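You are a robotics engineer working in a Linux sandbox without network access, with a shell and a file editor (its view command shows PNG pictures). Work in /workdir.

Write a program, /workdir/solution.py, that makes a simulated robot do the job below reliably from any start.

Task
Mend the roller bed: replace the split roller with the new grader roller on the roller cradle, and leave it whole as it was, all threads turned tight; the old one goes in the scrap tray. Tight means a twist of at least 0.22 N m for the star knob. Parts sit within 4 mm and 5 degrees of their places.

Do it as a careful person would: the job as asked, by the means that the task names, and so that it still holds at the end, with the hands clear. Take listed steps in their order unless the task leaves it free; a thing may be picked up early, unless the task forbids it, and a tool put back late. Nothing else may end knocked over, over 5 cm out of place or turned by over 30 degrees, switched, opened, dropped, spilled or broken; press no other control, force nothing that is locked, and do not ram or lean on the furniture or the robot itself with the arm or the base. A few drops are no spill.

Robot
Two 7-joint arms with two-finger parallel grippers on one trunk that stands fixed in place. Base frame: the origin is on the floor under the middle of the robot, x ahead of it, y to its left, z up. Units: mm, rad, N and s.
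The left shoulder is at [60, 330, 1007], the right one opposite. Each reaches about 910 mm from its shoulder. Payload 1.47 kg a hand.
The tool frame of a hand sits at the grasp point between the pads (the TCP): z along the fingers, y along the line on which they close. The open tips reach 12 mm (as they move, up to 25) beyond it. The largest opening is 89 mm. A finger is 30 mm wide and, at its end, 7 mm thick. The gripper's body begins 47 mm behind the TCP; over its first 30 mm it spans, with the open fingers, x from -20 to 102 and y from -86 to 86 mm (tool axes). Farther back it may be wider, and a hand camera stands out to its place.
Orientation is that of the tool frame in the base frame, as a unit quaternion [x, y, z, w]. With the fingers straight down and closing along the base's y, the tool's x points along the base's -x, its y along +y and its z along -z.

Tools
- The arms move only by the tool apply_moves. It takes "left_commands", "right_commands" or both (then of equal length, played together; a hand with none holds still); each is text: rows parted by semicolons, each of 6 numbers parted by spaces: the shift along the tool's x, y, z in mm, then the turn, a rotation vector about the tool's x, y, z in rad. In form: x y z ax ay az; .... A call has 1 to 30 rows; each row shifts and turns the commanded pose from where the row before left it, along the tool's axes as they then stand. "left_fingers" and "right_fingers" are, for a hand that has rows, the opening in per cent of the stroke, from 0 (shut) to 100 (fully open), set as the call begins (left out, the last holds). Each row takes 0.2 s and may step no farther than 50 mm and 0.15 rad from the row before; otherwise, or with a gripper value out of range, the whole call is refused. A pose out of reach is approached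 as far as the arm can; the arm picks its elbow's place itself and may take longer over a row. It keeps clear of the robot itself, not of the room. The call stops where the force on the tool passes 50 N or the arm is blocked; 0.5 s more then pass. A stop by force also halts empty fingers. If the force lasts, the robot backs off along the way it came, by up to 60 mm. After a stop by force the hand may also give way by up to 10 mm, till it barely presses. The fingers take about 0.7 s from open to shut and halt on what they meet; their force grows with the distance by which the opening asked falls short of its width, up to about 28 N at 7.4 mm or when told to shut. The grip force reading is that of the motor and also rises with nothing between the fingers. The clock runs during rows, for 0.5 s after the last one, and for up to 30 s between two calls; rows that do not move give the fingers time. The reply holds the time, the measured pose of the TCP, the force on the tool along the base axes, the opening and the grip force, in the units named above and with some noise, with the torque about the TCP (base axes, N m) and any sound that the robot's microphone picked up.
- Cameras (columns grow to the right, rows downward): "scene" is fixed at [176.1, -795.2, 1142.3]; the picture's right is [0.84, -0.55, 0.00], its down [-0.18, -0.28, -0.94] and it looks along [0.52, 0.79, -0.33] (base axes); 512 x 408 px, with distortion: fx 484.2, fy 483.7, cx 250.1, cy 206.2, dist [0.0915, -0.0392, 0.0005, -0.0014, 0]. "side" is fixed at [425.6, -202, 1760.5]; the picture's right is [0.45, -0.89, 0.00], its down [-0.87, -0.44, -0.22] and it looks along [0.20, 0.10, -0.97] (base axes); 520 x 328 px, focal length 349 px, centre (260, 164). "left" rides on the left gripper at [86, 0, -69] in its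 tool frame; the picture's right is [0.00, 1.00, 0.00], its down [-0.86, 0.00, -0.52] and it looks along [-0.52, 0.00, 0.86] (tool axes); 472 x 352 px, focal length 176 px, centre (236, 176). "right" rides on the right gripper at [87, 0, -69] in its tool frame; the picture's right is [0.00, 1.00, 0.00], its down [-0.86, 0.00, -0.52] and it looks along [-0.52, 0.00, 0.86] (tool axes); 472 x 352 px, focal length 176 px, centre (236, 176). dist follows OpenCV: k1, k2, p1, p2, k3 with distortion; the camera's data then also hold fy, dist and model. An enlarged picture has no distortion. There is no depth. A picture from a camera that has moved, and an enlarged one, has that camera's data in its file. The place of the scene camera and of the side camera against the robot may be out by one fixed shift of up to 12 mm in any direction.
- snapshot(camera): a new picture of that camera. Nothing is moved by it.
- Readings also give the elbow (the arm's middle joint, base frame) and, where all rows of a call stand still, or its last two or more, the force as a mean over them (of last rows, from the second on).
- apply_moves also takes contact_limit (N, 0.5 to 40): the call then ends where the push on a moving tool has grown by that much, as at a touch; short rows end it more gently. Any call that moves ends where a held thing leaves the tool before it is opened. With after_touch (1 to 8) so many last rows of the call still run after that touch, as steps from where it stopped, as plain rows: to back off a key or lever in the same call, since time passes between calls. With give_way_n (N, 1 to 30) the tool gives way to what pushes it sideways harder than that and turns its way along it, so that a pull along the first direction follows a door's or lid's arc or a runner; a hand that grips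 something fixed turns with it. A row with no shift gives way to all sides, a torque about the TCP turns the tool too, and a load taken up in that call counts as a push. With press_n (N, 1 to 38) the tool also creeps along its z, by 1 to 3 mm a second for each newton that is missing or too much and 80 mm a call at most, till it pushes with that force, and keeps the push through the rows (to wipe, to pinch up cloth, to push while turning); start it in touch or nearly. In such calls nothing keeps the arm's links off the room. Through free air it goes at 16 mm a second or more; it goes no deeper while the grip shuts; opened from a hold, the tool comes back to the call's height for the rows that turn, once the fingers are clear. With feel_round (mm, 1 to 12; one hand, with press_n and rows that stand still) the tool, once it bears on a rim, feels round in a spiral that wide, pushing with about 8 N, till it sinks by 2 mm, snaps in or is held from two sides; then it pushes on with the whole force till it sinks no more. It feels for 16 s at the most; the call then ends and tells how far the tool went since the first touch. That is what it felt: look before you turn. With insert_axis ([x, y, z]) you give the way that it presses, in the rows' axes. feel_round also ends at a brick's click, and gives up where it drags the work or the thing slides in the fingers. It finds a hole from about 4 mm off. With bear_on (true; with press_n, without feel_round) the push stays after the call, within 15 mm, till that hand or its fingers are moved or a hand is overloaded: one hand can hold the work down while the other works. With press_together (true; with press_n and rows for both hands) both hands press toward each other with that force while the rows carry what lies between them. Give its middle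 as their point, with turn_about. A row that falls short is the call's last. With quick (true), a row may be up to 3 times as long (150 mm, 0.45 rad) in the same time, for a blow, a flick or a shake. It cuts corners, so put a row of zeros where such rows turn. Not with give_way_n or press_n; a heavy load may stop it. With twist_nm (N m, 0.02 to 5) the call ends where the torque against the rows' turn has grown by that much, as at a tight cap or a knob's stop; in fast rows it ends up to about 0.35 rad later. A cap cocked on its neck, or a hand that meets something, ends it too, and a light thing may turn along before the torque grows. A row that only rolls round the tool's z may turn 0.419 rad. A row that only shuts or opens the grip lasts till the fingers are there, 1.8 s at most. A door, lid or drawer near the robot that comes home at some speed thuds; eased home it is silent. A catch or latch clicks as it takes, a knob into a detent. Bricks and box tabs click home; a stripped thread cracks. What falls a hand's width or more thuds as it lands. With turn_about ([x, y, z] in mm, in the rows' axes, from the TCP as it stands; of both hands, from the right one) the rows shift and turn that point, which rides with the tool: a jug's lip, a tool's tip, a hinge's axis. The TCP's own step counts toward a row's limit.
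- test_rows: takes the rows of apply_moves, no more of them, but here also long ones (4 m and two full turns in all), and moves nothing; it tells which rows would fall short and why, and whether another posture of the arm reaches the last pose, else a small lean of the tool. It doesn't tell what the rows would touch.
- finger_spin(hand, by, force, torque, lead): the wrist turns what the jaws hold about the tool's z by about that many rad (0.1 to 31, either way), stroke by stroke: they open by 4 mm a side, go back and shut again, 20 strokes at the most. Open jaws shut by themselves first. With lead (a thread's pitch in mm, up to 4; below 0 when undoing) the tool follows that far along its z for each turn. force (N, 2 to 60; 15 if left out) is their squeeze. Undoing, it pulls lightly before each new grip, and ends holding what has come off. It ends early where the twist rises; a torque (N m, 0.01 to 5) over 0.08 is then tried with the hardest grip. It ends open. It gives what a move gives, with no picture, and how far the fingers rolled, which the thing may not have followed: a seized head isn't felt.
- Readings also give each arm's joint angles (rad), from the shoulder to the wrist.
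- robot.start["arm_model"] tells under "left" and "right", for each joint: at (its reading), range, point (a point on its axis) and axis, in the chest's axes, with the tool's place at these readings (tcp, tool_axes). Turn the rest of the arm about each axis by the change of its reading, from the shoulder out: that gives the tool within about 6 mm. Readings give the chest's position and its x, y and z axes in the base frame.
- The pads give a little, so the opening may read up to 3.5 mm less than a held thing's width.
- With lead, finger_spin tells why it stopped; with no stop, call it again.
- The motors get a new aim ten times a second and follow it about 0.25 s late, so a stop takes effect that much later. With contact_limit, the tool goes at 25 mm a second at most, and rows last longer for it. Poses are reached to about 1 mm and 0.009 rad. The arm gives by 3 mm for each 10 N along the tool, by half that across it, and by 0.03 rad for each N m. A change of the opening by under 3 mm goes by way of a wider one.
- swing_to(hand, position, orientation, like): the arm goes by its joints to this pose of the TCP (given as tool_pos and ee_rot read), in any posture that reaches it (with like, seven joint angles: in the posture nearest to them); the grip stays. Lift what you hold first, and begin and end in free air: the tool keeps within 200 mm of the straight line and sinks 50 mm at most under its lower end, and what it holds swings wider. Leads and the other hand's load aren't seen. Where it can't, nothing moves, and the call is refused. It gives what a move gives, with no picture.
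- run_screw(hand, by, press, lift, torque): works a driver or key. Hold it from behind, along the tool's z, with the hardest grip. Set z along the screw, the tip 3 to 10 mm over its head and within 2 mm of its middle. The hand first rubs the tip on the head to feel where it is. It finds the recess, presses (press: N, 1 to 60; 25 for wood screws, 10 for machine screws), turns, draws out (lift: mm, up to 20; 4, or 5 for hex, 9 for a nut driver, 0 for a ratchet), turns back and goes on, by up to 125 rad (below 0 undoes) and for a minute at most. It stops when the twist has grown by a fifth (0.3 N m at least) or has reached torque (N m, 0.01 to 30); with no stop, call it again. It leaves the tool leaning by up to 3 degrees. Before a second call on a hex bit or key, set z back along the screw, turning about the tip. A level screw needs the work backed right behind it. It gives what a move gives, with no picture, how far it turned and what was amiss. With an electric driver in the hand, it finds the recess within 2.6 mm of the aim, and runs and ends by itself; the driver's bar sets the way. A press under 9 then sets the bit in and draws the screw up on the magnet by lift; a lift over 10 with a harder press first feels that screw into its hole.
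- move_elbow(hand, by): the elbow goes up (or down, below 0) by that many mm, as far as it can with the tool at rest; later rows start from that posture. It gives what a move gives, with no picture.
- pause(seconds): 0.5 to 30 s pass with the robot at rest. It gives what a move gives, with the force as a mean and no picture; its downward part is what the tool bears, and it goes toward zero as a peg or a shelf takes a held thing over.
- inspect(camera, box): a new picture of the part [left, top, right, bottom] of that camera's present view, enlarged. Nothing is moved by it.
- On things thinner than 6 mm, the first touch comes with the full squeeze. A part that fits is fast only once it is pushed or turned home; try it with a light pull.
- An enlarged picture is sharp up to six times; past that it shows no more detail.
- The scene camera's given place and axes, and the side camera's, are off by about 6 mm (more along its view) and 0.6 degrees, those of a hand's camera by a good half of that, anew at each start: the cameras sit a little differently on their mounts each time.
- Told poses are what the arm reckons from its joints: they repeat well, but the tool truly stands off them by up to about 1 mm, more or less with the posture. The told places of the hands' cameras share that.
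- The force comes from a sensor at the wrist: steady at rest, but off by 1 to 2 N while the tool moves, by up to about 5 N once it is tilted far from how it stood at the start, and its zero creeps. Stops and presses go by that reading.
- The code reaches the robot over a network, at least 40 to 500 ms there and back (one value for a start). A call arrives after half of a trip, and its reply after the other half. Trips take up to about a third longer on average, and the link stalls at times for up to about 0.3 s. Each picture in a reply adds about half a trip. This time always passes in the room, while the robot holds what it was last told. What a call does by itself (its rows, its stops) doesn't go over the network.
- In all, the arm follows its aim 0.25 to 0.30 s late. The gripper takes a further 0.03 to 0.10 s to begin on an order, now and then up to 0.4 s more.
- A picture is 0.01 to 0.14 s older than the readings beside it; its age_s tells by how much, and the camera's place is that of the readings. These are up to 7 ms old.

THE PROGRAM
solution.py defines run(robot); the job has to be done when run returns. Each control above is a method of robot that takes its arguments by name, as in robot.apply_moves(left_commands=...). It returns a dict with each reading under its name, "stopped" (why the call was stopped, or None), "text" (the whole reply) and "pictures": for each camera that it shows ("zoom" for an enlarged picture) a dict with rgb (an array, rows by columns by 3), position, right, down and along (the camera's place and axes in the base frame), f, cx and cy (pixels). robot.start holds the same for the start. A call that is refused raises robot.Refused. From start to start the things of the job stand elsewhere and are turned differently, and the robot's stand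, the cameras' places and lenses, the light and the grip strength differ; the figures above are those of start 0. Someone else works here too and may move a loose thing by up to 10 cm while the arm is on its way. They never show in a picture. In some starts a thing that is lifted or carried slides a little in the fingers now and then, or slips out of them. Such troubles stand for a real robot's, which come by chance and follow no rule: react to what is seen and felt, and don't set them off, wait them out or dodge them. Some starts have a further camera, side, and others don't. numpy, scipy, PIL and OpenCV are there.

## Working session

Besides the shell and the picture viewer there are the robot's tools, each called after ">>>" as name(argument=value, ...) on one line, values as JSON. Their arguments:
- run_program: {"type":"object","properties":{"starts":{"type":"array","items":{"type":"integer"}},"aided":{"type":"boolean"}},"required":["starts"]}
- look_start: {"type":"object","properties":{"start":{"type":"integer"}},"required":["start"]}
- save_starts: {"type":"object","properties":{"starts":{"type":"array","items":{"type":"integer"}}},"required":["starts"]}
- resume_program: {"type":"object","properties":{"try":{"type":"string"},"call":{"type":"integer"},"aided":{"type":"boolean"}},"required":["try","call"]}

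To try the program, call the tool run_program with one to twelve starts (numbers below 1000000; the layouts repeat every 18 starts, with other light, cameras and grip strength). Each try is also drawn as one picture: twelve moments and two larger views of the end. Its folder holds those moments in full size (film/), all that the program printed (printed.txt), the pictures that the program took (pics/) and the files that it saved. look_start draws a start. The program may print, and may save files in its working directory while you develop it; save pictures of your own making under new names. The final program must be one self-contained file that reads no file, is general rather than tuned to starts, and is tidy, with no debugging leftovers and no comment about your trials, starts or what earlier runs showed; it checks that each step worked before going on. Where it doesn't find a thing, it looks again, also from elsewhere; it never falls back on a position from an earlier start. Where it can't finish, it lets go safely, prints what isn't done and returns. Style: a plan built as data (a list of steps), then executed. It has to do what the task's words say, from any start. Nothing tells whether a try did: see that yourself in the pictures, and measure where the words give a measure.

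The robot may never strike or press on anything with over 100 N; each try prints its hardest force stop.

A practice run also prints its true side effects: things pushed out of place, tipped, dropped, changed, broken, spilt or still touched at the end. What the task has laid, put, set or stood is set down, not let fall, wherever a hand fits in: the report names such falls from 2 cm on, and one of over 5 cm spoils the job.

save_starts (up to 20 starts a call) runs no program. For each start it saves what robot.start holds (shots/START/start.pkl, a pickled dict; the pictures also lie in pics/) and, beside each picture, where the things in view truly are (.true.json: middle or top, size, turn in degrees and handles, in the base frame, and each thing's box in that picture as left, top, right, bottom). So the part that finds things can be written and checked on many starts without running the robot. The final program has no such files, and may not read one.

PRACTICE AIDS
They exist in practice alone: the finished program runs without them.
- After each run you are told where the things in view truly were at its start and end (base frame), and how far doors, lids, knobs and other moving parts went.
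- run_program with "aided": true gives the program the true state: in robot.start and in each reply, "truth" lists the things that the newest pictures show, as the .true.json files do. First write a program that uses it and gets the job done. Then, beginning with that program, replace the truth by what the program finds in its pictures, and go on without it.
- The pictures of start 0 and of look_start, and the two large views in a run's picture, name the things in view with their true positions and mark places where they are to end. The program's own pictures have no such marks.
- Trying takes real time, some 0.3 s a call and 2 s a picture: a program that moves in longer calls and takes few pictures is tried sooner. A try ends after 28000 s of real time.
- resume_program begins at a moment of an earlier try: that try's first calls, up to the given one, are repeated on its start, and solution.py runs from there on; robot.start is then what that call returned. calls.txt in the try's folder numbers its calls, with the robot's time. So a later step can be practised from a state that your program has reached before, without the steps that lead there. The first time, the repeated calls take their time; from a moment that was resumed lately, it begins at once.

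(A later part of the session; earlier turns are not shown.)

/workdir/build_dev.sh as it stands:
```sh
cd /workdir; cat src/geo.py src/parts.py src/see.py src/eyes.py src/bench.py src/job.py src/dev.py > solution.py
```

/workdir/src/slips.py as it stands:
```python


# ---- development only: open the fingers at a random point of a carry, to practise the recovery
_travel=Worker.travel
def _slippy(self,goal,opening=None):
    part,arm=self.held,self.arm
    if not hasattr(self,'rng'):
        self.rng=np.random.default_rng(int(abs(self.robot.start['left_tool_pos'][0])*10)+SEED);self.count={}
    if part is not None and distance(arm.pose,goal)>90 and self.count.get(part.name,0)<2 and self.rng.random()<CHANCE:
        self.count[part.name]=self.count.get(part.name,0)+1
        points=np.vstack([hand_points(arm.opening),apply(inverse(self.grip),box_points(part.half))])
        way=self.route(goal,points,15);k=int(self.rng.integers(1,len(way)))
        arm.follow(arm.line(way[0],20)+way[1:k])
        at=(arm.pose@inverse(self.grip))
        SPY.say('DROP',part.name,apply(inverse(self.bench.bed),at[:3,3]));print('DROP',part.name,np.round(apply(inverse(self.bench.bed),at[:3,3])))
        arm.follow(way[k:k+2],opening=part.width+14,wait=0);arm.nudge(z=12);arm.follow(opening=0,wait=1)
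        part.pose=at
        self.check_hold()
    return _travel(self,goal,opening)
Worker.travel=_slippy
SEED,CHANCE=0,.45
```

```bash
cd /workdir && (timeout 560 python /tmp/plan.py 0 1 2 3 4 5 6 7 8 > /tmp/p1.txt 2>&1 & timeout 560 python /tmp/plan.py 9 10 11 12 13 14 15 16 17 > /tmp/p2.txt 2>&1; wait); cat /tmp/p1.txt /tmp/p2.txt
```

```text
0 11s b175 fb r l30 r-0 s15 (0,-204,0) | nb l l-0 r-0 s65 (-13,192,0) | fn r l20 h60 (130,-156,0) | nn l l-0 h140 (-78,252,0) | S r-0 | N l10
1 10s b251 fb l l35 r0 s20 (26,-204,0) | nb l l-0 r-0 s118 (-78,312,90) | fn l l25 h65 (78,372,0) | nn r l-0 h140 (-65,-444,0) | S r-0 | N l-0
2 10s b191 fb l l30 r0 s15 (13,-204,0) | nb l l-0 r-0 s118 (-13,372,0) | fn l l25 h65 (78,432,0) | nn l l-0 h140 (-65,432,0) | S r-0 | N l-0
3 10s b175 fb l l30 r0 s15 (0,-204,0) | nb l l-0 r-0 s118 (-65,324,90) | fn l l20 h60 (130,156,0) | nn r l-0 h140 (-65,-444,0) | S r-0 | N l-0
4 10s b190 fb l l30 r0 s15 (13,-204,0) | nb r l-0 r-0 s65 (-13,-456,0) | fn l l20 h60 (130,156,0) | nn l l-0 h140 (-65,204,0) | S r-0 | N l-0
5 11s b175 fb r l30 r-0 s15 (0,-204,0) | nb l l-0 r-0 s65 (-13,180,0) | fn r l20 h60 (130,-156,0) | nn l l-0 h140 (-78,240,0) | S r-0 | N l10
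6 9s b215 fb l l35 r0 s20 (26,-204,0) | nb l l-0 r-0 s118 (-65,324,90) | fn l l20 h60 (130,156,0) | nn r l-0 h140 (-65,-444,0) | S r-0 | N l10
7 8s b300 fb l l35 r5 s3 (52,-204,0) | nb l l-0 r-0 s110 (-13,192,0) | fn l l25 h55 (104,252,0) | nn l l-0 h140 (-65,444,0) | S r30 | N l-0
8 10s b260 fb l l35 r0 s28 (65,-204,0) | nb l l-0 r-0 s139 (-13,384,0) | fn l l15 h65 (130,120,0) | nn l l-0 h140 (-78,312,0) | S r10 | N l-0
9 10s b245 fb l l35 r0 s20 (26,-204,0) | nb l l-0 r-0 s118 (0,180,0) | fn l l20 h60 (130,240,0) | nn l l-0 h140 (-65,444,0) | S r-0 | N l-0
10 8s b195 fb l l-0 r-0 s8 (-13,-204,0) | nb l l-0 r-0 s157 (0,180,0) | fn l l15 h80 (130,12,0) | nn l l-0 h140 (-65,240,0) | S r15 | N l-0
11 10s b175 fb l l30 r0 s25 (0,-204,0) | nb l l-0 r-0 s139 (-65,324,90) | fn l l20 h70 (130,144,0) | nn r l-0 h140 (-65,-444,0) | S r10 | N l-0
12 10s b300 fb l l35 r0 s20 (26,-204,0) | nb l l-0 r-0 s118 (-13,420,0) | fn l l20 h60 (130,156,0) | nn l l-0 h140 (-78,192,0) | S r-0 | N l-0
13 10s b235 fb l l30 r0 s25 (52,-204,0) | nb l l-0 r-0 s139 (-65,312,90) | fn l l15 h65 (117,192,0) | nn r l-0 h140 (-65,-444,0) | S r10 | N l10
14 11s b230 fb r l40 r0 s13 (52,-204,0) | nb l l-0 r-0 s93 (-13,384,0) | fn r l20 h45 (130,-156,0) | nn l l-0 h140 (-65,444,0) | S r-0 | N l-0
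15 11s b250 fb r l40 r0 s13 (65,-204,0) | nb r l-0 r-0 s93 (-13,-456,0) | fn r l20 h45 (130,-156,0) | nn l l-0 h140 (-65,432,0) | S r-0 | N l-0
16 9s b175 fb l l30 r0 s25 (0,-204,0) | nb l l-0 r-0 s139 (-13,204,0) | fn l l20 h70 (130,144,0) | nn r l-0 h140 (-65,-444,0) | S r10 | N l-0
17 10s b249 fb l l35 r0 s20 (26,-204,0) | nb l l-0 r-0 s118 (-13,180,0) | fn l l25 h65 (104,240,0) | nn r l-0 h140 (-65,-444,0) | S r-0 | N l-0
```

```bash
cd /workdir && sed -i 's/^SEED,CHANCE=.*/SEED,CHANCE=1,.45/' src/slips.py && sh build_dev.sh && cat src/slips.py >> solution.py && python -c "import ast;ast.parse(open('solution.py').read())"
```

```text
(no output)
```

>>> run_program(starts=[0,1,2,3,6,7,8,9,10,13,16,17], aided=true)

```text
start 0: the program ran to its end; ended at 1453 s after 681 calls; force stops 0; side effects: none; picture: runs/021_start0/film.png
truly, at the start (base frame, mm): grader roller middle [670.0, 40.0, 785.0], turned -90.0 degrees; grader roller middle [670.0, -20.0, 785.0], turned -90.0 degrees; grader roller middle [736.0, 220.0, 785.0], turned -90.0 degrees; grader roller middle [670.0, -140.0, 785.0], turned -90.0 degrees; keeper bar middle [592.0, -50.0, 800.0], turned -90.0 degrees; keeper bar middle [748.0, -50.0, 800.0], turned -90.0 degrees; star knob middle [592.0, -50.0, 822.0], turned -90.0 degrees; star knob middle [748.0, -50.0, 822.0], turned -90.0 degrees; split roller middle [670.0, -80.0, 785.0], turned -90.0 degrees; scrap tray top [670.0, -390.0, 744.0], turned -90.0 degrees; scrap tray middle [670.0, -390.0, 760.0], turned -90.0 degrees
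truly, at the end (base frame, mm): grader roller middle [670.0, 40.0, 785.0], turned -90.0 degrees; grader roller middle [671.0, -20.0, 785.0], turned -90.0 degrees; grader roller middle [671.0, -80.0, 785.0], turned -90.0 degrees; grader roller middle [670.0, -140.0, 785.0], turned -90.0 degrees; keeper bar middle [593.0, -51.0, 800.0], turned -90.0 degrees; keeper bar middle [748.0, -51.0, 800.0], turned 90.0 degrees; star knob middle [592.0, -50.0, 822.0], turned 7.0 degrees; star knob middle [748.0, -50.0, 822.0], turned -92.0 degrees; split roller middle [683.0, -376.0, 769.0], turned 91.0 degrees; scrap tray top [670.0, -390.0, 744.0], turned -90.0 degrees; scrap tray middle [670.0, -390.0, 760.0], turned -90.0 degrees
DROP far knob [ 90. -33. 120.]
Setback: the far knob slipped out of the fingers.
DROP far knob [  27. -399.   86.]
Setback: the far knob slipped out of the fingers.
DROP split roller [  -1. -133.  121.]
Setback: the split roller slipped out of the fingers.
Setback: the fingers did not get round the split roller.
DROP split roller [  -0. -326.   94.]
Setback: the split roller slipped out of the fingers.
Setback: the far bar is not where it was.
DROP far bar [ 38. 429.  61.]
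Setback: the far bar slipped out of the fingers.
The roller bed is mended.

start 1: the program ran to its end; ended at 1395 s after 613 calls; force stops 0; side effects: none; picture: runs/021_start1/film.png
truly, at the start (base frame, mm): grader roller middle [670.0, 140.0, 785.0], turned -90.0 degrees; grader roller middle [670.0, 80.0, 785.0], turned -90.0 degrees; grader roller middle [752.0, 255.0, 785.0], turned -78.0 degrees; grader roller middle [670.0, -40.0, 785.0], turned -90.0 degrees; keeper bar middle [592.0, 50.0, 800.0], turned -90.0 degrees; keeper bar middle [748.0, 50.0, 800.0], turned -90.0 degrees; star knob middle [592.0, 50.0, 822.0], turned -90.0 degrees; star knob middle [748.0, 50.0, 822.0], turned -90.0 degrees; split roller middle [670.0, 20.0, 785.0], turned -90.0 degrees; scrap tray top [670.0, -290.0, 744.0], turned -90.0 degrees
truly, at the end (base frame, mm): grader roller middle [670.0, 140.0, 785.0], turned -90.0 degrees; grader roller middle [671.0, 79.0, 785.0], turned -90.0 degrees; grader roller middle [671.0, 20.0, 785.0], turned -90.0 degrees; grader roller middle [670.0, -40.0, 785.0], turned -90.0 degrees; keeper bar middle [593.0, 50.0, 800.0], turned -90.0 degrees; keeper bar middle [748.0, 49.0, 800.0], turned -90.0 degrees; star knob middle [592.0, 50.0, 822.0], turned 149.0 degrees; star knob middle [748.0, 50.0, 822.0], turned -35.0 degrees; split roller middle [672.0, -295.0, 769.0], turned -90.0 degrees; scrap tray top [670.0, -290.0, 744.0], turned -90.0 degrees; scrap tray middle [670.0, -290.0, 760.0], turned -90.0 degrees; roller cradle middle [743.0, 295.0, 765.0], turned -78.0 degrees
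DROP near knob [ -72. -250.   80.]
Setback: the near knob slipped out of the fingers.
DROP near knob [ -74. -271.   80.]
Setback: the near knob slipped out of the fingers.
DROP near bar [-77. 263.  80.]
Setback: the near bar slipped out of the fingers.
DROP new roller [ 77. 192. 102.]
Setback: the new roller slipped out of the fingers.
The roller bed is mended.

start 2: the program ran to its end; ended at 783 s after 356 calls; force stops 0; side effects: grader keeper on the floor; picture: runs/021_start2/film.png
truly, at the start (base frame, mm): grader roller middle [670.0, 140.0, 785.0], turned -90.0 degrees; grader roller middle [670.0, 80.0, 785.0], turned -90.0 degrees; grader roller middle [705.0, 255.0, 785.0], turned -88.0 degrees; grader roller middle [670.0, -40.0, 785.0], turned -90.0 degrees; keeper bar middle [592.0, 50.0, 800.0], turned -90.0 degrees; keeper bar middle [748.0, 50.0, 800.0], turned -90.0 degrees; star knob middle [592.0, 50.0, 822.0], turned -90.0 degrees; star knob middle [748.0, 50.0, 822.0], turned -90.0 degrees; split roller middle [670.0, 20.0, 785.0], turned -90.0 degrees; scrap tray top [670.0, -290.0, 744.0], turned -90.0 degrees; roller cradle middle [703.0, 296.0, 765.0], turned -88.0 degrees; scrap tray middle [670.0, -290.0, 760.0], turned -90.0 degrees
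truly, at the end (base frame, mm): grader roller middle [670.0, 139.0, 785.0], turned -90.0 degrees; grader roller middle [670.0, 80.0, 785.0], turned -90.0 degrees; grader roller middle [705.0, 257.0, 785.0], turned -88.0 degrees; grader roller middle [670.0, -40.0, 785.0], turned -90.0 degrees; keeper bar middle [20.0, 339.0, 8.0], turned 141.0 degrees; keeper bar middle [748.0, 50.0, 800.0], turned -90.0 degrees; star knob middle [604.0, 482.0, 752.0], turned -63.0 degrees; star knob middle [749.0, 482.0, 752.0], turned -61.0 degrees; split roller middle [670.0, 20.0, 785.0], turned -90.0 degrees; scrap tray top [670.0, -290.0, 744.0], turned -90.0 degrees; scrap tray middle [670.0, -290.0, 760.0], turned -90.0 degrees; roller cradle middle [703.0, 295.0, 765.0], turned -88.0 degrees
DROP near knob [-70. 273.  86.]
Setback: the near knob slipped out of the fingers.
DROP near bar [-45. 186. 105.]
Setback: the near bar slipped out of the fingers.
DROP near bar [-65. 108. 110.]
Setback: the near bar slipped out of the fingers.
Stopped: the near bar is nowhere to be seen. Not done: lift off the near keeper bar; lift off the far keeper bar; put the split roller in the scrap tray; put the new roller in the bed; put the far keeper bar back; put the near keeper bar back; screw the far star knob on tight; screw the near star knob on tight

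start 3: the program ran to its end; ended at 1496 s after 764 calls; force stops 0; side effects: none; picture: runs/021_start3/film.png
truly, at the start (base frame, mm): grader roller middle [670.0, 140.0, 785.0], turned -90.0 degrees; grader roller middle [670.0, 80.0, 785.0], turned -90.0 degrees; grader roller middle [764.0, 297.0, 785.0], turned -109.0 degrees; grader roller middle [670.0, -40.0, 785.0], turned -90.0 degrees; keeper bar middle [592.0, 50.0, 800.0], turned -90.0 degrees; keeper bar middle [748.0, 50.0, 800.0], turned -90.0 degrees; star knob middle [592.0, 50.0, 822.0], turned -90.0 degrees; star knob middle [748.0, 50.0, 822.0], turned -90.0 degrees; split roller middle [670.0, 20.0, 785.0], turned -90.0 degrees; scrap tray top [670.0, -290.0, 744.0], turned -90.0 degrees
truly, at the end (base frame, mm): grader roller middle [670.0, 140.0, 785.0], turned -90.0 degrees; grader roller middle [670.0, 80.0, 785.0], turned -90.0 degrees; grader roller middle [670.0, 20.0, 785.0], turned -90.0 degrees; grader roller middle [670.0, -40.0, 785.0], turned -90.0 degrees; keeper bar middle [592.0, 51.0, 800.0], turned 90.0 degrees; keeper bar middle [748.0, 49.0, 800.0], turned -90.0 degrees; star knob middle [592.0, 50.0, 822.0], turned 157.0 degrees; star knob middle [748.0, 50.0, 822.0], turned -63.0 degrees; split roller middle [672.0, -296.0, 769.0], turned -90.0 degrees; scrap tray top [670.0, -290.0, 744.0], turned -90.0 degrees; scrap tray middle [670.0, -290.0, 760.0], turned -90.0 degrees; roller cradle middle [776.0, 334.0, 765.0], turned -109.0 degrees
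DROP near knob [-66. 195.  77.]
Setback: the near knob slipped out of the fingers.
DROP near bar [ -33. -125.  109.]
Setback: the near bar slipped out of the fingers.
DROP near bar [ -45. -112.  111.]
Setback: the near bar slipped out of the fingers.
DROP far knob [ 94.  48. 117.]
Setback: the far knob slipped out of the fingers.
DROP far knob [-63. 348.  51.]
Setback: the far knob slipped out of the fingers.
Setback: something is in the way of the far knob.
Setback: something is in the way of the far knob.
The roller bed is mended.

start 6: the program ran to its end; ended at 1466 s after 652 calls; force stops 0; side effects: none; picture: runs/021_start6/film.png
truly, at the start (base frame, mm): grader roller middle [670.0, 140.0, 785.0], turned -90.0 degrees; grader roller middle [670.0, 80.0, 785.0], turned -90.0 degrees; grader roller middle [772.0, 315.0, 785.0], turned -115.0 degrees; grader roller middle [670.0, -40.0, 785.0], turned -90.0 degrees; keeper bar middle [592.0, 50.0, 800.0], turned -90.0 degrees; keeper bar middle [748.0, 50.0, 800.0], turned -90.0 degrees; star knob middle [592.0, 50.0, 822.0], turned -90.0 degrees; star knob middle [748.0, 50.0, 822.0], turned -90.0 degrees; split roller middle [670.0, 20.0, 785.0], turned -90.0 degrees; scrap tray top [670.0, -290.0, 744.0], turned -90.0 degrees; scrap tray middle [670.0, -290.0, 760.0], turned -90.0 degrees
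truly, at the end (base frame, mm): grader roller middle [669.0, 140.0, 785.0], turned -90.0 degrees; grader roller middle [671.0, 80.0, 785.0], turned -90.0 degrees; grader roller middle [671.0, 19.0, 785.0], turned -90.0 degrees; grader roller middle [670.0, -39.0, 785.0], turned -90.0 degrees; keeper bar middle [592.0, 50.0, 800.0], turned -90.0 degrees; keeper bar middle [748.0, 50.0, 800.0], turned 90.0 degrees; star knob middle [592.0, 50.0, 822.0], turned -168.0 degrees; star knob middle [748.0, 50.0, 822.0], turned -104.0 degrees; split roller middle [672.0, -289.0, 769.0], turned -90.0 degrees; scrap tray top [670.0, -290.0, 744.0], turned -90.0 degrees; scrap tray middle [670.0, -290.0, 760.0], turned -90.0 degrees; roller cradle middle [785.0, 352.0, 765.0], turned -113.0 degrees
DROP far knob [121. 130. 107.]
Setback: the far knob slipped out of the fingers.
DROP far knob [ 54. 353. 101.]
Setback: the far knob slipped out of the fingers.
Setback: something is in the way of the far knob.
DROP far bar [ 78.  -1. 116.]
Setback: the far bar slipped out of the fingers.
DROP near knob [ -68. -269.   81.]
Setback: the near knob slipped out of the fingers.
The roller bed is mended.

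start 7: the program ran to its end; ended at 615 s after 305 calls; force stops 0; side effects: none; picture: runs/021_start7/film.png
truly, at the start (base frame, mm): grader roller middle [720.0, 240.0, 785.0], turned -90.0 degrees; grader roller middle [720.0, 180.0, 785.0], turned -90.0 degrees; grader roller middle [684.0, 429.0, 785.0], turned -91.0 degrees; grader roller middle [720.0, 60.0, 785.0], turned -90.0 degrees; keeper bar middle [642.0, 150.0, 800.0], turned -90.0 degrees; keeper bar middle [798.0, 150.0, 800.0], turned -90.0 degrees; star knob middle [642.0, 150.0, 822.0], turned -90.0 degrees; star knob middle [798.0, 150.0, 822.0], turned -90.0 degrees; split roller middle [720.0, 120.0, 785.0], turned -90.0 degrees; scrap tray top [720.0, -190.0, 744.0], turned -90.0 degrees; scrap tray middle [720.0, -190.0, 760.0], turned -90.0 degrees
truly, at the end (base frame, mm): grader roller middle [720.0, 240.0, 785.0], turned -90.0 degrees; grader roller middle [720.0, 180.0, 785.0], turned -90.0 degrees; grader roller middle [684.0, 429.0, 785.0], turned -91.0 degrees; grader roller middle [720.0, 60.0, 785.0], turned -90.0 degrees; keeper bar middle [642.0, 150.0, 800.0], turned -90.0 degrees; keeper bar middle [798.0, 150.0, 800.0], turned -90.0 degrees; star knob middle [656.0, 595.0, 752.0], turned -111.0 degrees; star knob middle [910.0, 601.0, 752.0], turned 23.0 degrees; split roller middle [720.0, 120.0, 785.0], turned -90.0 degrees; scrap tray top [720.0, -190.0, 744.0], turned -90.0 degrees; roller cradle middle [685.0, 470.0, 765.0], turned -91.0 degrees
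DROP far knob [ 90. 126. 112.]
Setback: the far knob slipped out of the fingers.
Setback: the fingers did not get round the far knob.
Setback: the fingers did not get round the far knob.
Setback: the fingers did not get round the far knob.
Setback: the fingers did not get round the far knob.
Stopped: no hand can get at the far knob. Not done: unscrew the far star knob; lift off the near keeper bar; lift off the far keeper bar; put the split roller in the scrap tray; put the new roller in the bed; put the far keeper bar back; put the near keeper bar back; screw the far star knob on tight; screw the near star knob on tight

start 8: the program ran to its end; ended at 1631 s after 719 calls; force stops 0; side effects: none; picture: runs/021_start8/film.png
truly, at the start (base frame, mm): grader roller middle [670.0, 190.0, 785.0], turned -90.0 degrees; grader roller middle [670.0, 130.0, 785.0], turned -90.0 degrees; grader roller middle [720.0, 308.0, 785.0], turned -97.0 degrees; grader roller middle [670.0, 10.0, 785.0], turned -90.0 degrees; keeper bar middle [592.0, 100.0, 800.0], turned -90.0 degrees; keeper bar middle [748.0, 100.0, 800.0], turned -90.0 degrees; star knob middle [592.0, 100.0, 822.0], turned -90.0 degrees; star knob middle [748.0, 100.0, 822.0], turned -90.0 degrees; split roller middle [670.0, 70.0, 785.0], turned -90.0 degrees; scrap tray top [670.0, -240.0, 744.0], turned -90.0 degrees; scrap tray middle [670.0, -240.0, 760.0], turned -90.0 degrees
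truly, at the end (base frame, mm): grader roller middle [671.0, 190.0, 785.0], turned -90.0 degrees; grader roller middle [671.0, 130.0, 785.0], turned -90.0 degrees; grader roller middle [671.0, 70.0, 785.0], turned -90.0 degrees; grader roller middle [670.0, 10.0, 785.0], turned -90.0 degrees; keeper bar middle [593.0, 100.0, 800.0], turned 90.0 degrees; keeper bar middle [748.0, 101.0, 800.0], turned -90.0 degrees; star knob middle [592.0, 100.0, 822.0], turned 176.0 degrees; star knob middle [748.0, 100.0, 822.0], turned 34.0 degrees; split roller middle [673.0, -240.0, 769.0], turned -90.0 degrees; scrap tray top [670.0, -240.0, 744.0], turned -90.0 degrees; roller cradle middle [726.0, 349.0, 765.0], turned -97.0 degrees; scrap tray middle [670.0, -240.0, 760.0], turned -90.0 degrees
DROP near knob [-78.  29. 120.]
Setback: the near knob slipped out of the fingers.
DROP near knob [-78. 298.  47.]
Setback: the near knob slipped out of the fingers.
DROP near bar [-44. 198. 104.]
Setback: the near bar slipped out of the fingers.
DROP far bar [ 77. -13. 116.]
Setback: the far bar slipped out of the fingers.
DROP far bar [ 42. -76. 113.]
Setback: the far bar slipped out of the fingers.
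DROP near bar [-32. 271.  85.]
Setback: the near bar slipped out of the fingers.
The roller bed is mended.

start 9: the program ran to its end; ended at 1026 s after 507 calls; force stops 0; side effects: none; picture: runs/021_start9/film.png
truly, at the start (base frame, mm): grader roller middle [670.0, 140.0, 785.0], turned -90.0 degrees; grader roller middle [670.0, 80.0, 785.0], turned -90.0 degrees; grader roller middle [654.0, 314.0, 785.0], turned -105.0 degrees; grader roller middle [670.0, -40.0, 785.0], turned -90.0 degrees; keeper bar middle [592.0, 50.0, 800.0], turned -90.0 degrees; keeper bar middle [748.0, 50.0, 800.0], turned -90.0 degrees; star knob middle [592.0, 50.0, 822.0], turned -90.0 degrees; star knob middle [748.0, 50.0, 822.0], turned -90.0 degrees; split roller middle [670.0, 20.0, 785.0], turned -90.0 degrees; scrap tray top [670.0, -290.0, 744.0], turned -90.0 degrees; scrap tray middle [670.0, -290.0, 760.0], turned -90.0 degrees
truly, at the end (base frame, mm): grader roller middle [670.0, 139.0, 785.0], turned -90.0 degrees; grader roller middle [670.0, 81.0, 785.0], turned -90.0 degrees; grader roller middle [671.0, 20.0, 785.0], turned 90.0 degrees; grader roller middle [670.0, -40.0, 785.0], turned -90.0 degrees; keeper bar middle [-13.0, 212.0, 54.0], turned -166.0 degrees; keeper bar middle [749.0, 50.0, 800.0], turned -90.0 degrees; star knob middle [606.0, 494.0, 752.0], turned -84.0 degrees; star knob middle [800.0, 290.0, 752.0], turned -123.0 degrees; split roller middle [673.0, -281.0, 769.0], turned -90.0 degrees; scrap tray top [670.0, -291.0, 744.0], turned -90.0 degrees; roller cradle middle [665.0, 353.0, 765.0], turned -105.0 degrees; scrap tray middle [670.0, -291.0, 760.0], turned -90.0 degrees
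DROP far bar [  34. -177.  103.]
Setback: the far bar slipped out of the fingers.
DROP new roller [ -0. -15. 131.]
Setback: the new roller slipped out of the fingers.
DROP new roller [ 29. 271. 101.]
Setback: the new roller slipped out of the fingers.
Setback: the fingers did not get round the far bar.
Setback: the fingers did not get round the far bar.
DROP near bar [-44.  76. 108.]
Setback: the near bar slipped out of the fingers.
Stopped: the near bar is nowhere to be seen. Not done: put the near keeper bar back; screw the far star knob on tight; screw the near star knob on tight

start 10: the program ran to its end; ended at 1797 s after 1012 calls; force stops 0; side effects: none; picture: runs/021_start10/film.png
truly, at the start (base frame, mm): grader roller middle [670.0, 240.0, 785.0], turned -90.0 degrees; grader roller middle [670.0, 180.0, 785.0], turned -90.0 degrees; grader roller middle [730.0, 442.0, 785.0], turned -127.0 degrees; grader roller middle [670.0, 60.0, 785.0], turned -90.0 degrees; keeper bar middle [592.0, 150.0, 800.0], turned -90.0 degrees; keeper bar middle [748.0, 150.0, 800.0], turned -90.0 degrees; star knob middle [592.0, 150.0, 822.0], turned -90.0 degrees; star knob middle [748.0, 150.0, 822.0], turned -90.0 degrees; split roller middle [670.0, 120.0, 785.0], turned -90.0 degrees; scrap tray top [670.0, -190.0, 744.0], turned -90.0 degrees; scrap tray middle [670.0, -190.0, 760.0], turned -90.0 degrees
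truly, at the end (base frame, mm): grader roller middle [670.0, 241.0, 785.0], turned -90.0 degrees; grader roller middle [670.0, 179.0, 785.0], turned -90.0 degrees; grader roller middle [670.0, 120.0, 785.0], turned -90.0 degrees; grader roller middle [670.0, 60.0, 785.0], turned -90.0 degrees; keeper bar middle [592.0, 150.0, 800.0], turned 90.0 degrees; keeper bar middle [749.0, 150.0, 800.0], turned -90.0 degrees; star knob middle [697.0, 209.0, 761.0], turned -149.0 degrees; star knob middle [748.0, 150.0, 822.0], turned 8.0 degrees; split roller middle [673.0, -216.0, 769.0], turned -89.0 degrees; scrap tray top [670.0, -217.0, 744.0], turned -89.0 degrees; roller cradle middle [754.0, 474.0, 765.0], turned -127.0 degrees
DROP far bar [ 47. -68. 108.]
Setback: the far bar slipped out of the fingers.
DROP split roller [   0. -222.   77.]
Setback: the split roller slipped out of the fingers.
Setback: the scrap tray is not where it was.
DROP near bar [  2. 180.  94.]
Setback: the near bar slipped out of the fingers.
Setback: the near bar slipped out of the fingers.
DROP near bar [ -48. -176.  109.]
Setback: the near bar slipped out of the fingers.
DROP far knob [124.  11. 110.]
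Setback: the far knob slipped out of the fingers.
Setback: the near knob is not where it was.
DROP near knob [-75.  13. 123.]
Setback: the near knob slipped out of the fingers.
Setback: the fingers did not get round the near knob.
Stopped: no hand can get at the near knob. Not done: screw the near star knob on tight

start 13: the program ran to its end; ended at 1517 s after 666 calls; force stops 0; side effects: none; picture: runs/021_start13/film.png
truly, at the start (base frame, mm): grader roller middle [670.0, 190.0, 785.0], turned -90.0 degrees; grader roller middle [670.0, 130.0, 785.0], turned -90.0 degrees; grader roller middle [776.0, 376.0, 785.0], turned -72.0 degrees; grader roller middle [670.0, 10.0, 785.0], turned -90.0 degrees; keeper bar middle [592.0, 100.0, 800.0], turned -90.0 degrees; keeper bar middle [748.0, 100.0, 800.0], turned -90.0 degrees; star knob middle [592.0, 100.0, 822.0], turned -90.0 degrees; star knob middle [748.0, 100.0, 822.0], turned -90.0 degrees; split roller middle [670.0, 70.0, 785.0], turned -90.0 degrees; scrap tray top [670.0, -240.0, 744.0], turned -90.0 degrees
truly, at the end (base frame, mm): grader roller middle [670.0, 190.0, 785.0], turned -90.0 degrees; grader roller middle [670.0, 129.0, 785.0], turned -90.0 degrees; grader roller middle [670.0, 70.0, 785.0], turned -90.0 degrees; grader roller middle [670.0, 10.0, 785.0], turned -90.0 degrees; keeper bar middle [592.0, 100.0, 800.0], turned 90.0 degrees; keeper bar middle [748.0, 100.0, 800.0], turned -90.0 degrees; star knob middle [592.0, 100.0, 822.0], turned -34.0 degrees; star knob middle [748.0, 100.0, 822.0], turned -45.0 degrees; split roller middle [673.0, -234.0, 769.0], turned -91.0 degrees; scrap tray top [670.0, -240.0, 744.0], turned -90.0 degrees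; roller cradle middle [763.0, 415.0, 765.0], turned -72.0 degrees; scrap tray middle [670.0, -240.0, 760.0], turned -90.0 degrees
DROP near knob [ -67. -350.   81.]
Setback: the near knob slipped out of the fingers.
DROP far knob [ 83.  25. 120.]
Setback: the far knob slipped out of the fingers.
DROP near bar [-73. 126. 105.]
Setback: the near bar slipped out of the fingers.
The roller bed is mended.

start 16: the program ran to its end; ended at 719 s after 356 calls; force stops 0; side effects: grader keeper on the floor; picture: runs/021_start16/film.png
truly, at the start (base frame, mm): grader roller middle [670.0, 190.0, 785.0], turned -90.0 degrees; grader roller middle [670.0, 130.0, 785.0], turned -90.0 degrees; grader roller middle [659.0, 396.0, 785.0], turned -85.0 degrees; grader roller middle [670.0, 10.0, 785.0], turned -90.0 degrees; keeper bar middle [592.0, 100.0, 800.0], turned -90.0 degrees; keeper bar middle [748.0, 100.0, 800.0], turned -90.0 degrees; star knob middle [592.0, 100.0, 822.0], turned -90.0 degrees; star knob middle [748.0, 100.0, 822.0], turned -90.0 degrees; split roller middle [670.0, 70.0, 785.0], turned -90.0 degrees; scrap tray top [670.0, -240.0, 744.0], turned -90.0 degrees; scrap tray middle [670.0, -240.0, 760.0], turned -90.0 degrees
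truly, at the end (base frame, mm): grader roller middle [670.0, 190.0, 785.0], turned -90.0 degrees; grader roller middle [670.0, 130.0, 785.0], turned -90.0 degrees; grader roller middle [659.0, 396.0, 785.0], turned -85.0 degrees; grader roller middle [670.0, 10.0, 785.0], turned -90.0 degrees; keeper bar middle [292.0, 75.0, 38.0], turned 35.0 degrees; keeper bar middle [748.0, 100.0, 800.0], turned -90.0 degrees; star knob middle [606.0, -344.0, 752.0], turned -167.0 degrees; star knob middle [736.0, 567.0, 752.0], turned 96.0 degrees; split roller middle [670.0, 70.0, 785.0], turned -90.0 degrees; scrap tray top [670.0, -240.0, 744.0], turned -90.0 degrees; roller cradle middle [656.0, 436.0, 765.0], turned -85.0 degrees; scrap tray middle [670.0, -240.0, 760.0], turned -90.0 degrees
DROP near knob [-80.  27. 119.]
Setback: the near knob slipped out of the fingers.
DROP far knob [ 77.  -0. 119.]
Setback: the far knob slipped out of the fingers.
DROP far knob [117. 108. 108.]
Setback: the far knob slipped out of the fingers.
Setback: the far knob slipped out of the fingers.
DROP near bar [-61. -54. 112.]
Setback: the near bar slipped out of the fingers.
Stopped: the near bar is nowhere to be seen. Not done: lift off the near keeper bar; lift off the far keeper bar; put the split roller in the scrap tray; put the new roller in the bed; put the far keeper bar back; put the near keeper bar back; screw the far star knob on tight; screw the near star knob on tight

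start 17: the program ran to its end; ended at 3633 s after 1887 calls; force stops 1, the hardest at 56 N; side effects: none; picture: runs/021_start17/film.png
truly, at the start (base frame, mm): grader roller middle [670.0, 140.0, 785.0], turned -90.0 degrees; grader roller middle [670.0, 80.0, 785.0], turned -90.0 degrees; grader roller middle [632.0, 334.0, 785.0], turned -115.0 degrees; grader roller middle [670.0, -40.0, 785.0], turned -90.0 degrees; keeper bar middle [592.0, 50.0, 800.0], turned -90.0 degrees; keeper bar middle [748.0, 50.0, 800.0], turned -90.0 degrees; star knob middle [592.0, 50.0, 822.0], turned -90.0 degrees; star knob middle [748.0, 50.0, 822.0], turned -90.0 degrees; split roller middle [670.0, 20.0, 785.0], turned -90.0 degrees; scrap tray top [670.0, -290.0, 744.0], turned -90.0 degrees; roller cradle middle [649.0, 371.0, 765.0], turned -115.0 degrees
truly, at the end (base frame, mm): grader roller middle [669.0, 141.0, 785.0], turned -90.0 degrees; grader roller middle [670.0, 79.0, 785.0], turned -90.0 degrees; grader roller middle [670.0, 20.0, 785.0], turned -90.0 degrees; grader roller middle [669.0, -40.0, 785.0], turned -90.0 degrees; keeper bar middle [591.0, 50.0, 800.0], turned -90.0 degrees; keeper bar middle [748.0, 51.0, 800.0], turned -90.0 degrees; star knob middle [564.0, -335.0, 762.0], turned -178.0 degrees; star knob middle [748.0, 50.0, 822.0], turned 106.0 degrees; split roller middle [642.0, -296.0, 769.0], turned -75.0 degrees; scrap tray top [651.0, -296.0, 744.0], turned -90.0 degrees; roller cradle middle [649.0, 371.0, 765.0], turned -115.0 degrees; scrap tray middle [651.0, -296.0, 760.0], turned -90.0 degrees
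DROP near bar [-42.  97. 108.]
Setback: the near bar slipped out of the fingers.
DROP far bar [ 61. -68. 109.]
Setback: the far bar slipped out of the fingers.
DROP far bar [ -8. -46. 113.]
Setback: the far bar slipped out of the fingers.
DROP split roller [   0. -238.   90.]
Setback: the split roller slipped out of the fingers.
DROP far knob [106. 227.  48.]
Setback: the far knob slipped out of the fingers.
DROP near knob [ -66. -377.   92.]
Setback: the near knob slipped out of the fingers.
Setback: the fingers did not get round the near knob.
Setback: the fingers did not get round the near knob.
Setback: the fingers did not get round the near knob.
Setback: the fingers did not get round the near knob.
Setback: the fingers did not get round the near knob.
Setback: the fingers did not get round the near knob.
Setback: the fingers did not get round the near knob.
Setback: the fingers did not get round the near knob.
Setback: the fingers did not get round the near knob.
Setback: the fingers did not get round the near knob.
Setback: the fingers did not get round the near knob.
Setback: the fingers did not get round the near knob.
Setback: the fingers did not get round the near knob.
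Setback: the right hand fell 11 mm short.
Setback: the fingers did not get round the near knob.
Stopped: the near knob could not be brought to its place. Not done: screw the near star knob on tight
```

```bash
cd /workdir; ls; ls runs | tail -30; cat build_dev.sh; wc -l src/*.py
```

```text
__pycache__
build_aided.sh
build_dev.sh
data.py
kin.py
lab.py
lib0.py
lib1.py
main.py
pics
runs
shots
sol_aided.py
solution.py
src
start0
t1.py
t2.py
view
vis0.py
018_start8
018_start9
019_start0
019_start10
019_start13
019_start2
020_start0
020_start1
020_start11
020_start12
020_start14
020_start15
020_start2
020_start4
020_start5
020_start6
020_start7
020_start9
021_start0
021_start1
021_start10
021_start13
021_start16
021_start17
021_start2
021_start3
021_start6
021_start7
021_start8
021_start9
cd /workdir; cat src/geo.py src/parts.py src/see.py src/eyes.py src/bench.py src/job.py src/dev.py > solution.py
  262 src/bench.py
   34 src/dev.py
   39 src/drops.py
  187 src/eyes.py
   52 src/eyes_truth.py
  194 src/geo.py
  547 src/job.py
  242 src/parts.py
   16 src/push.py
  203 src/see.py
   21 src/slips.py
 1797 total
```

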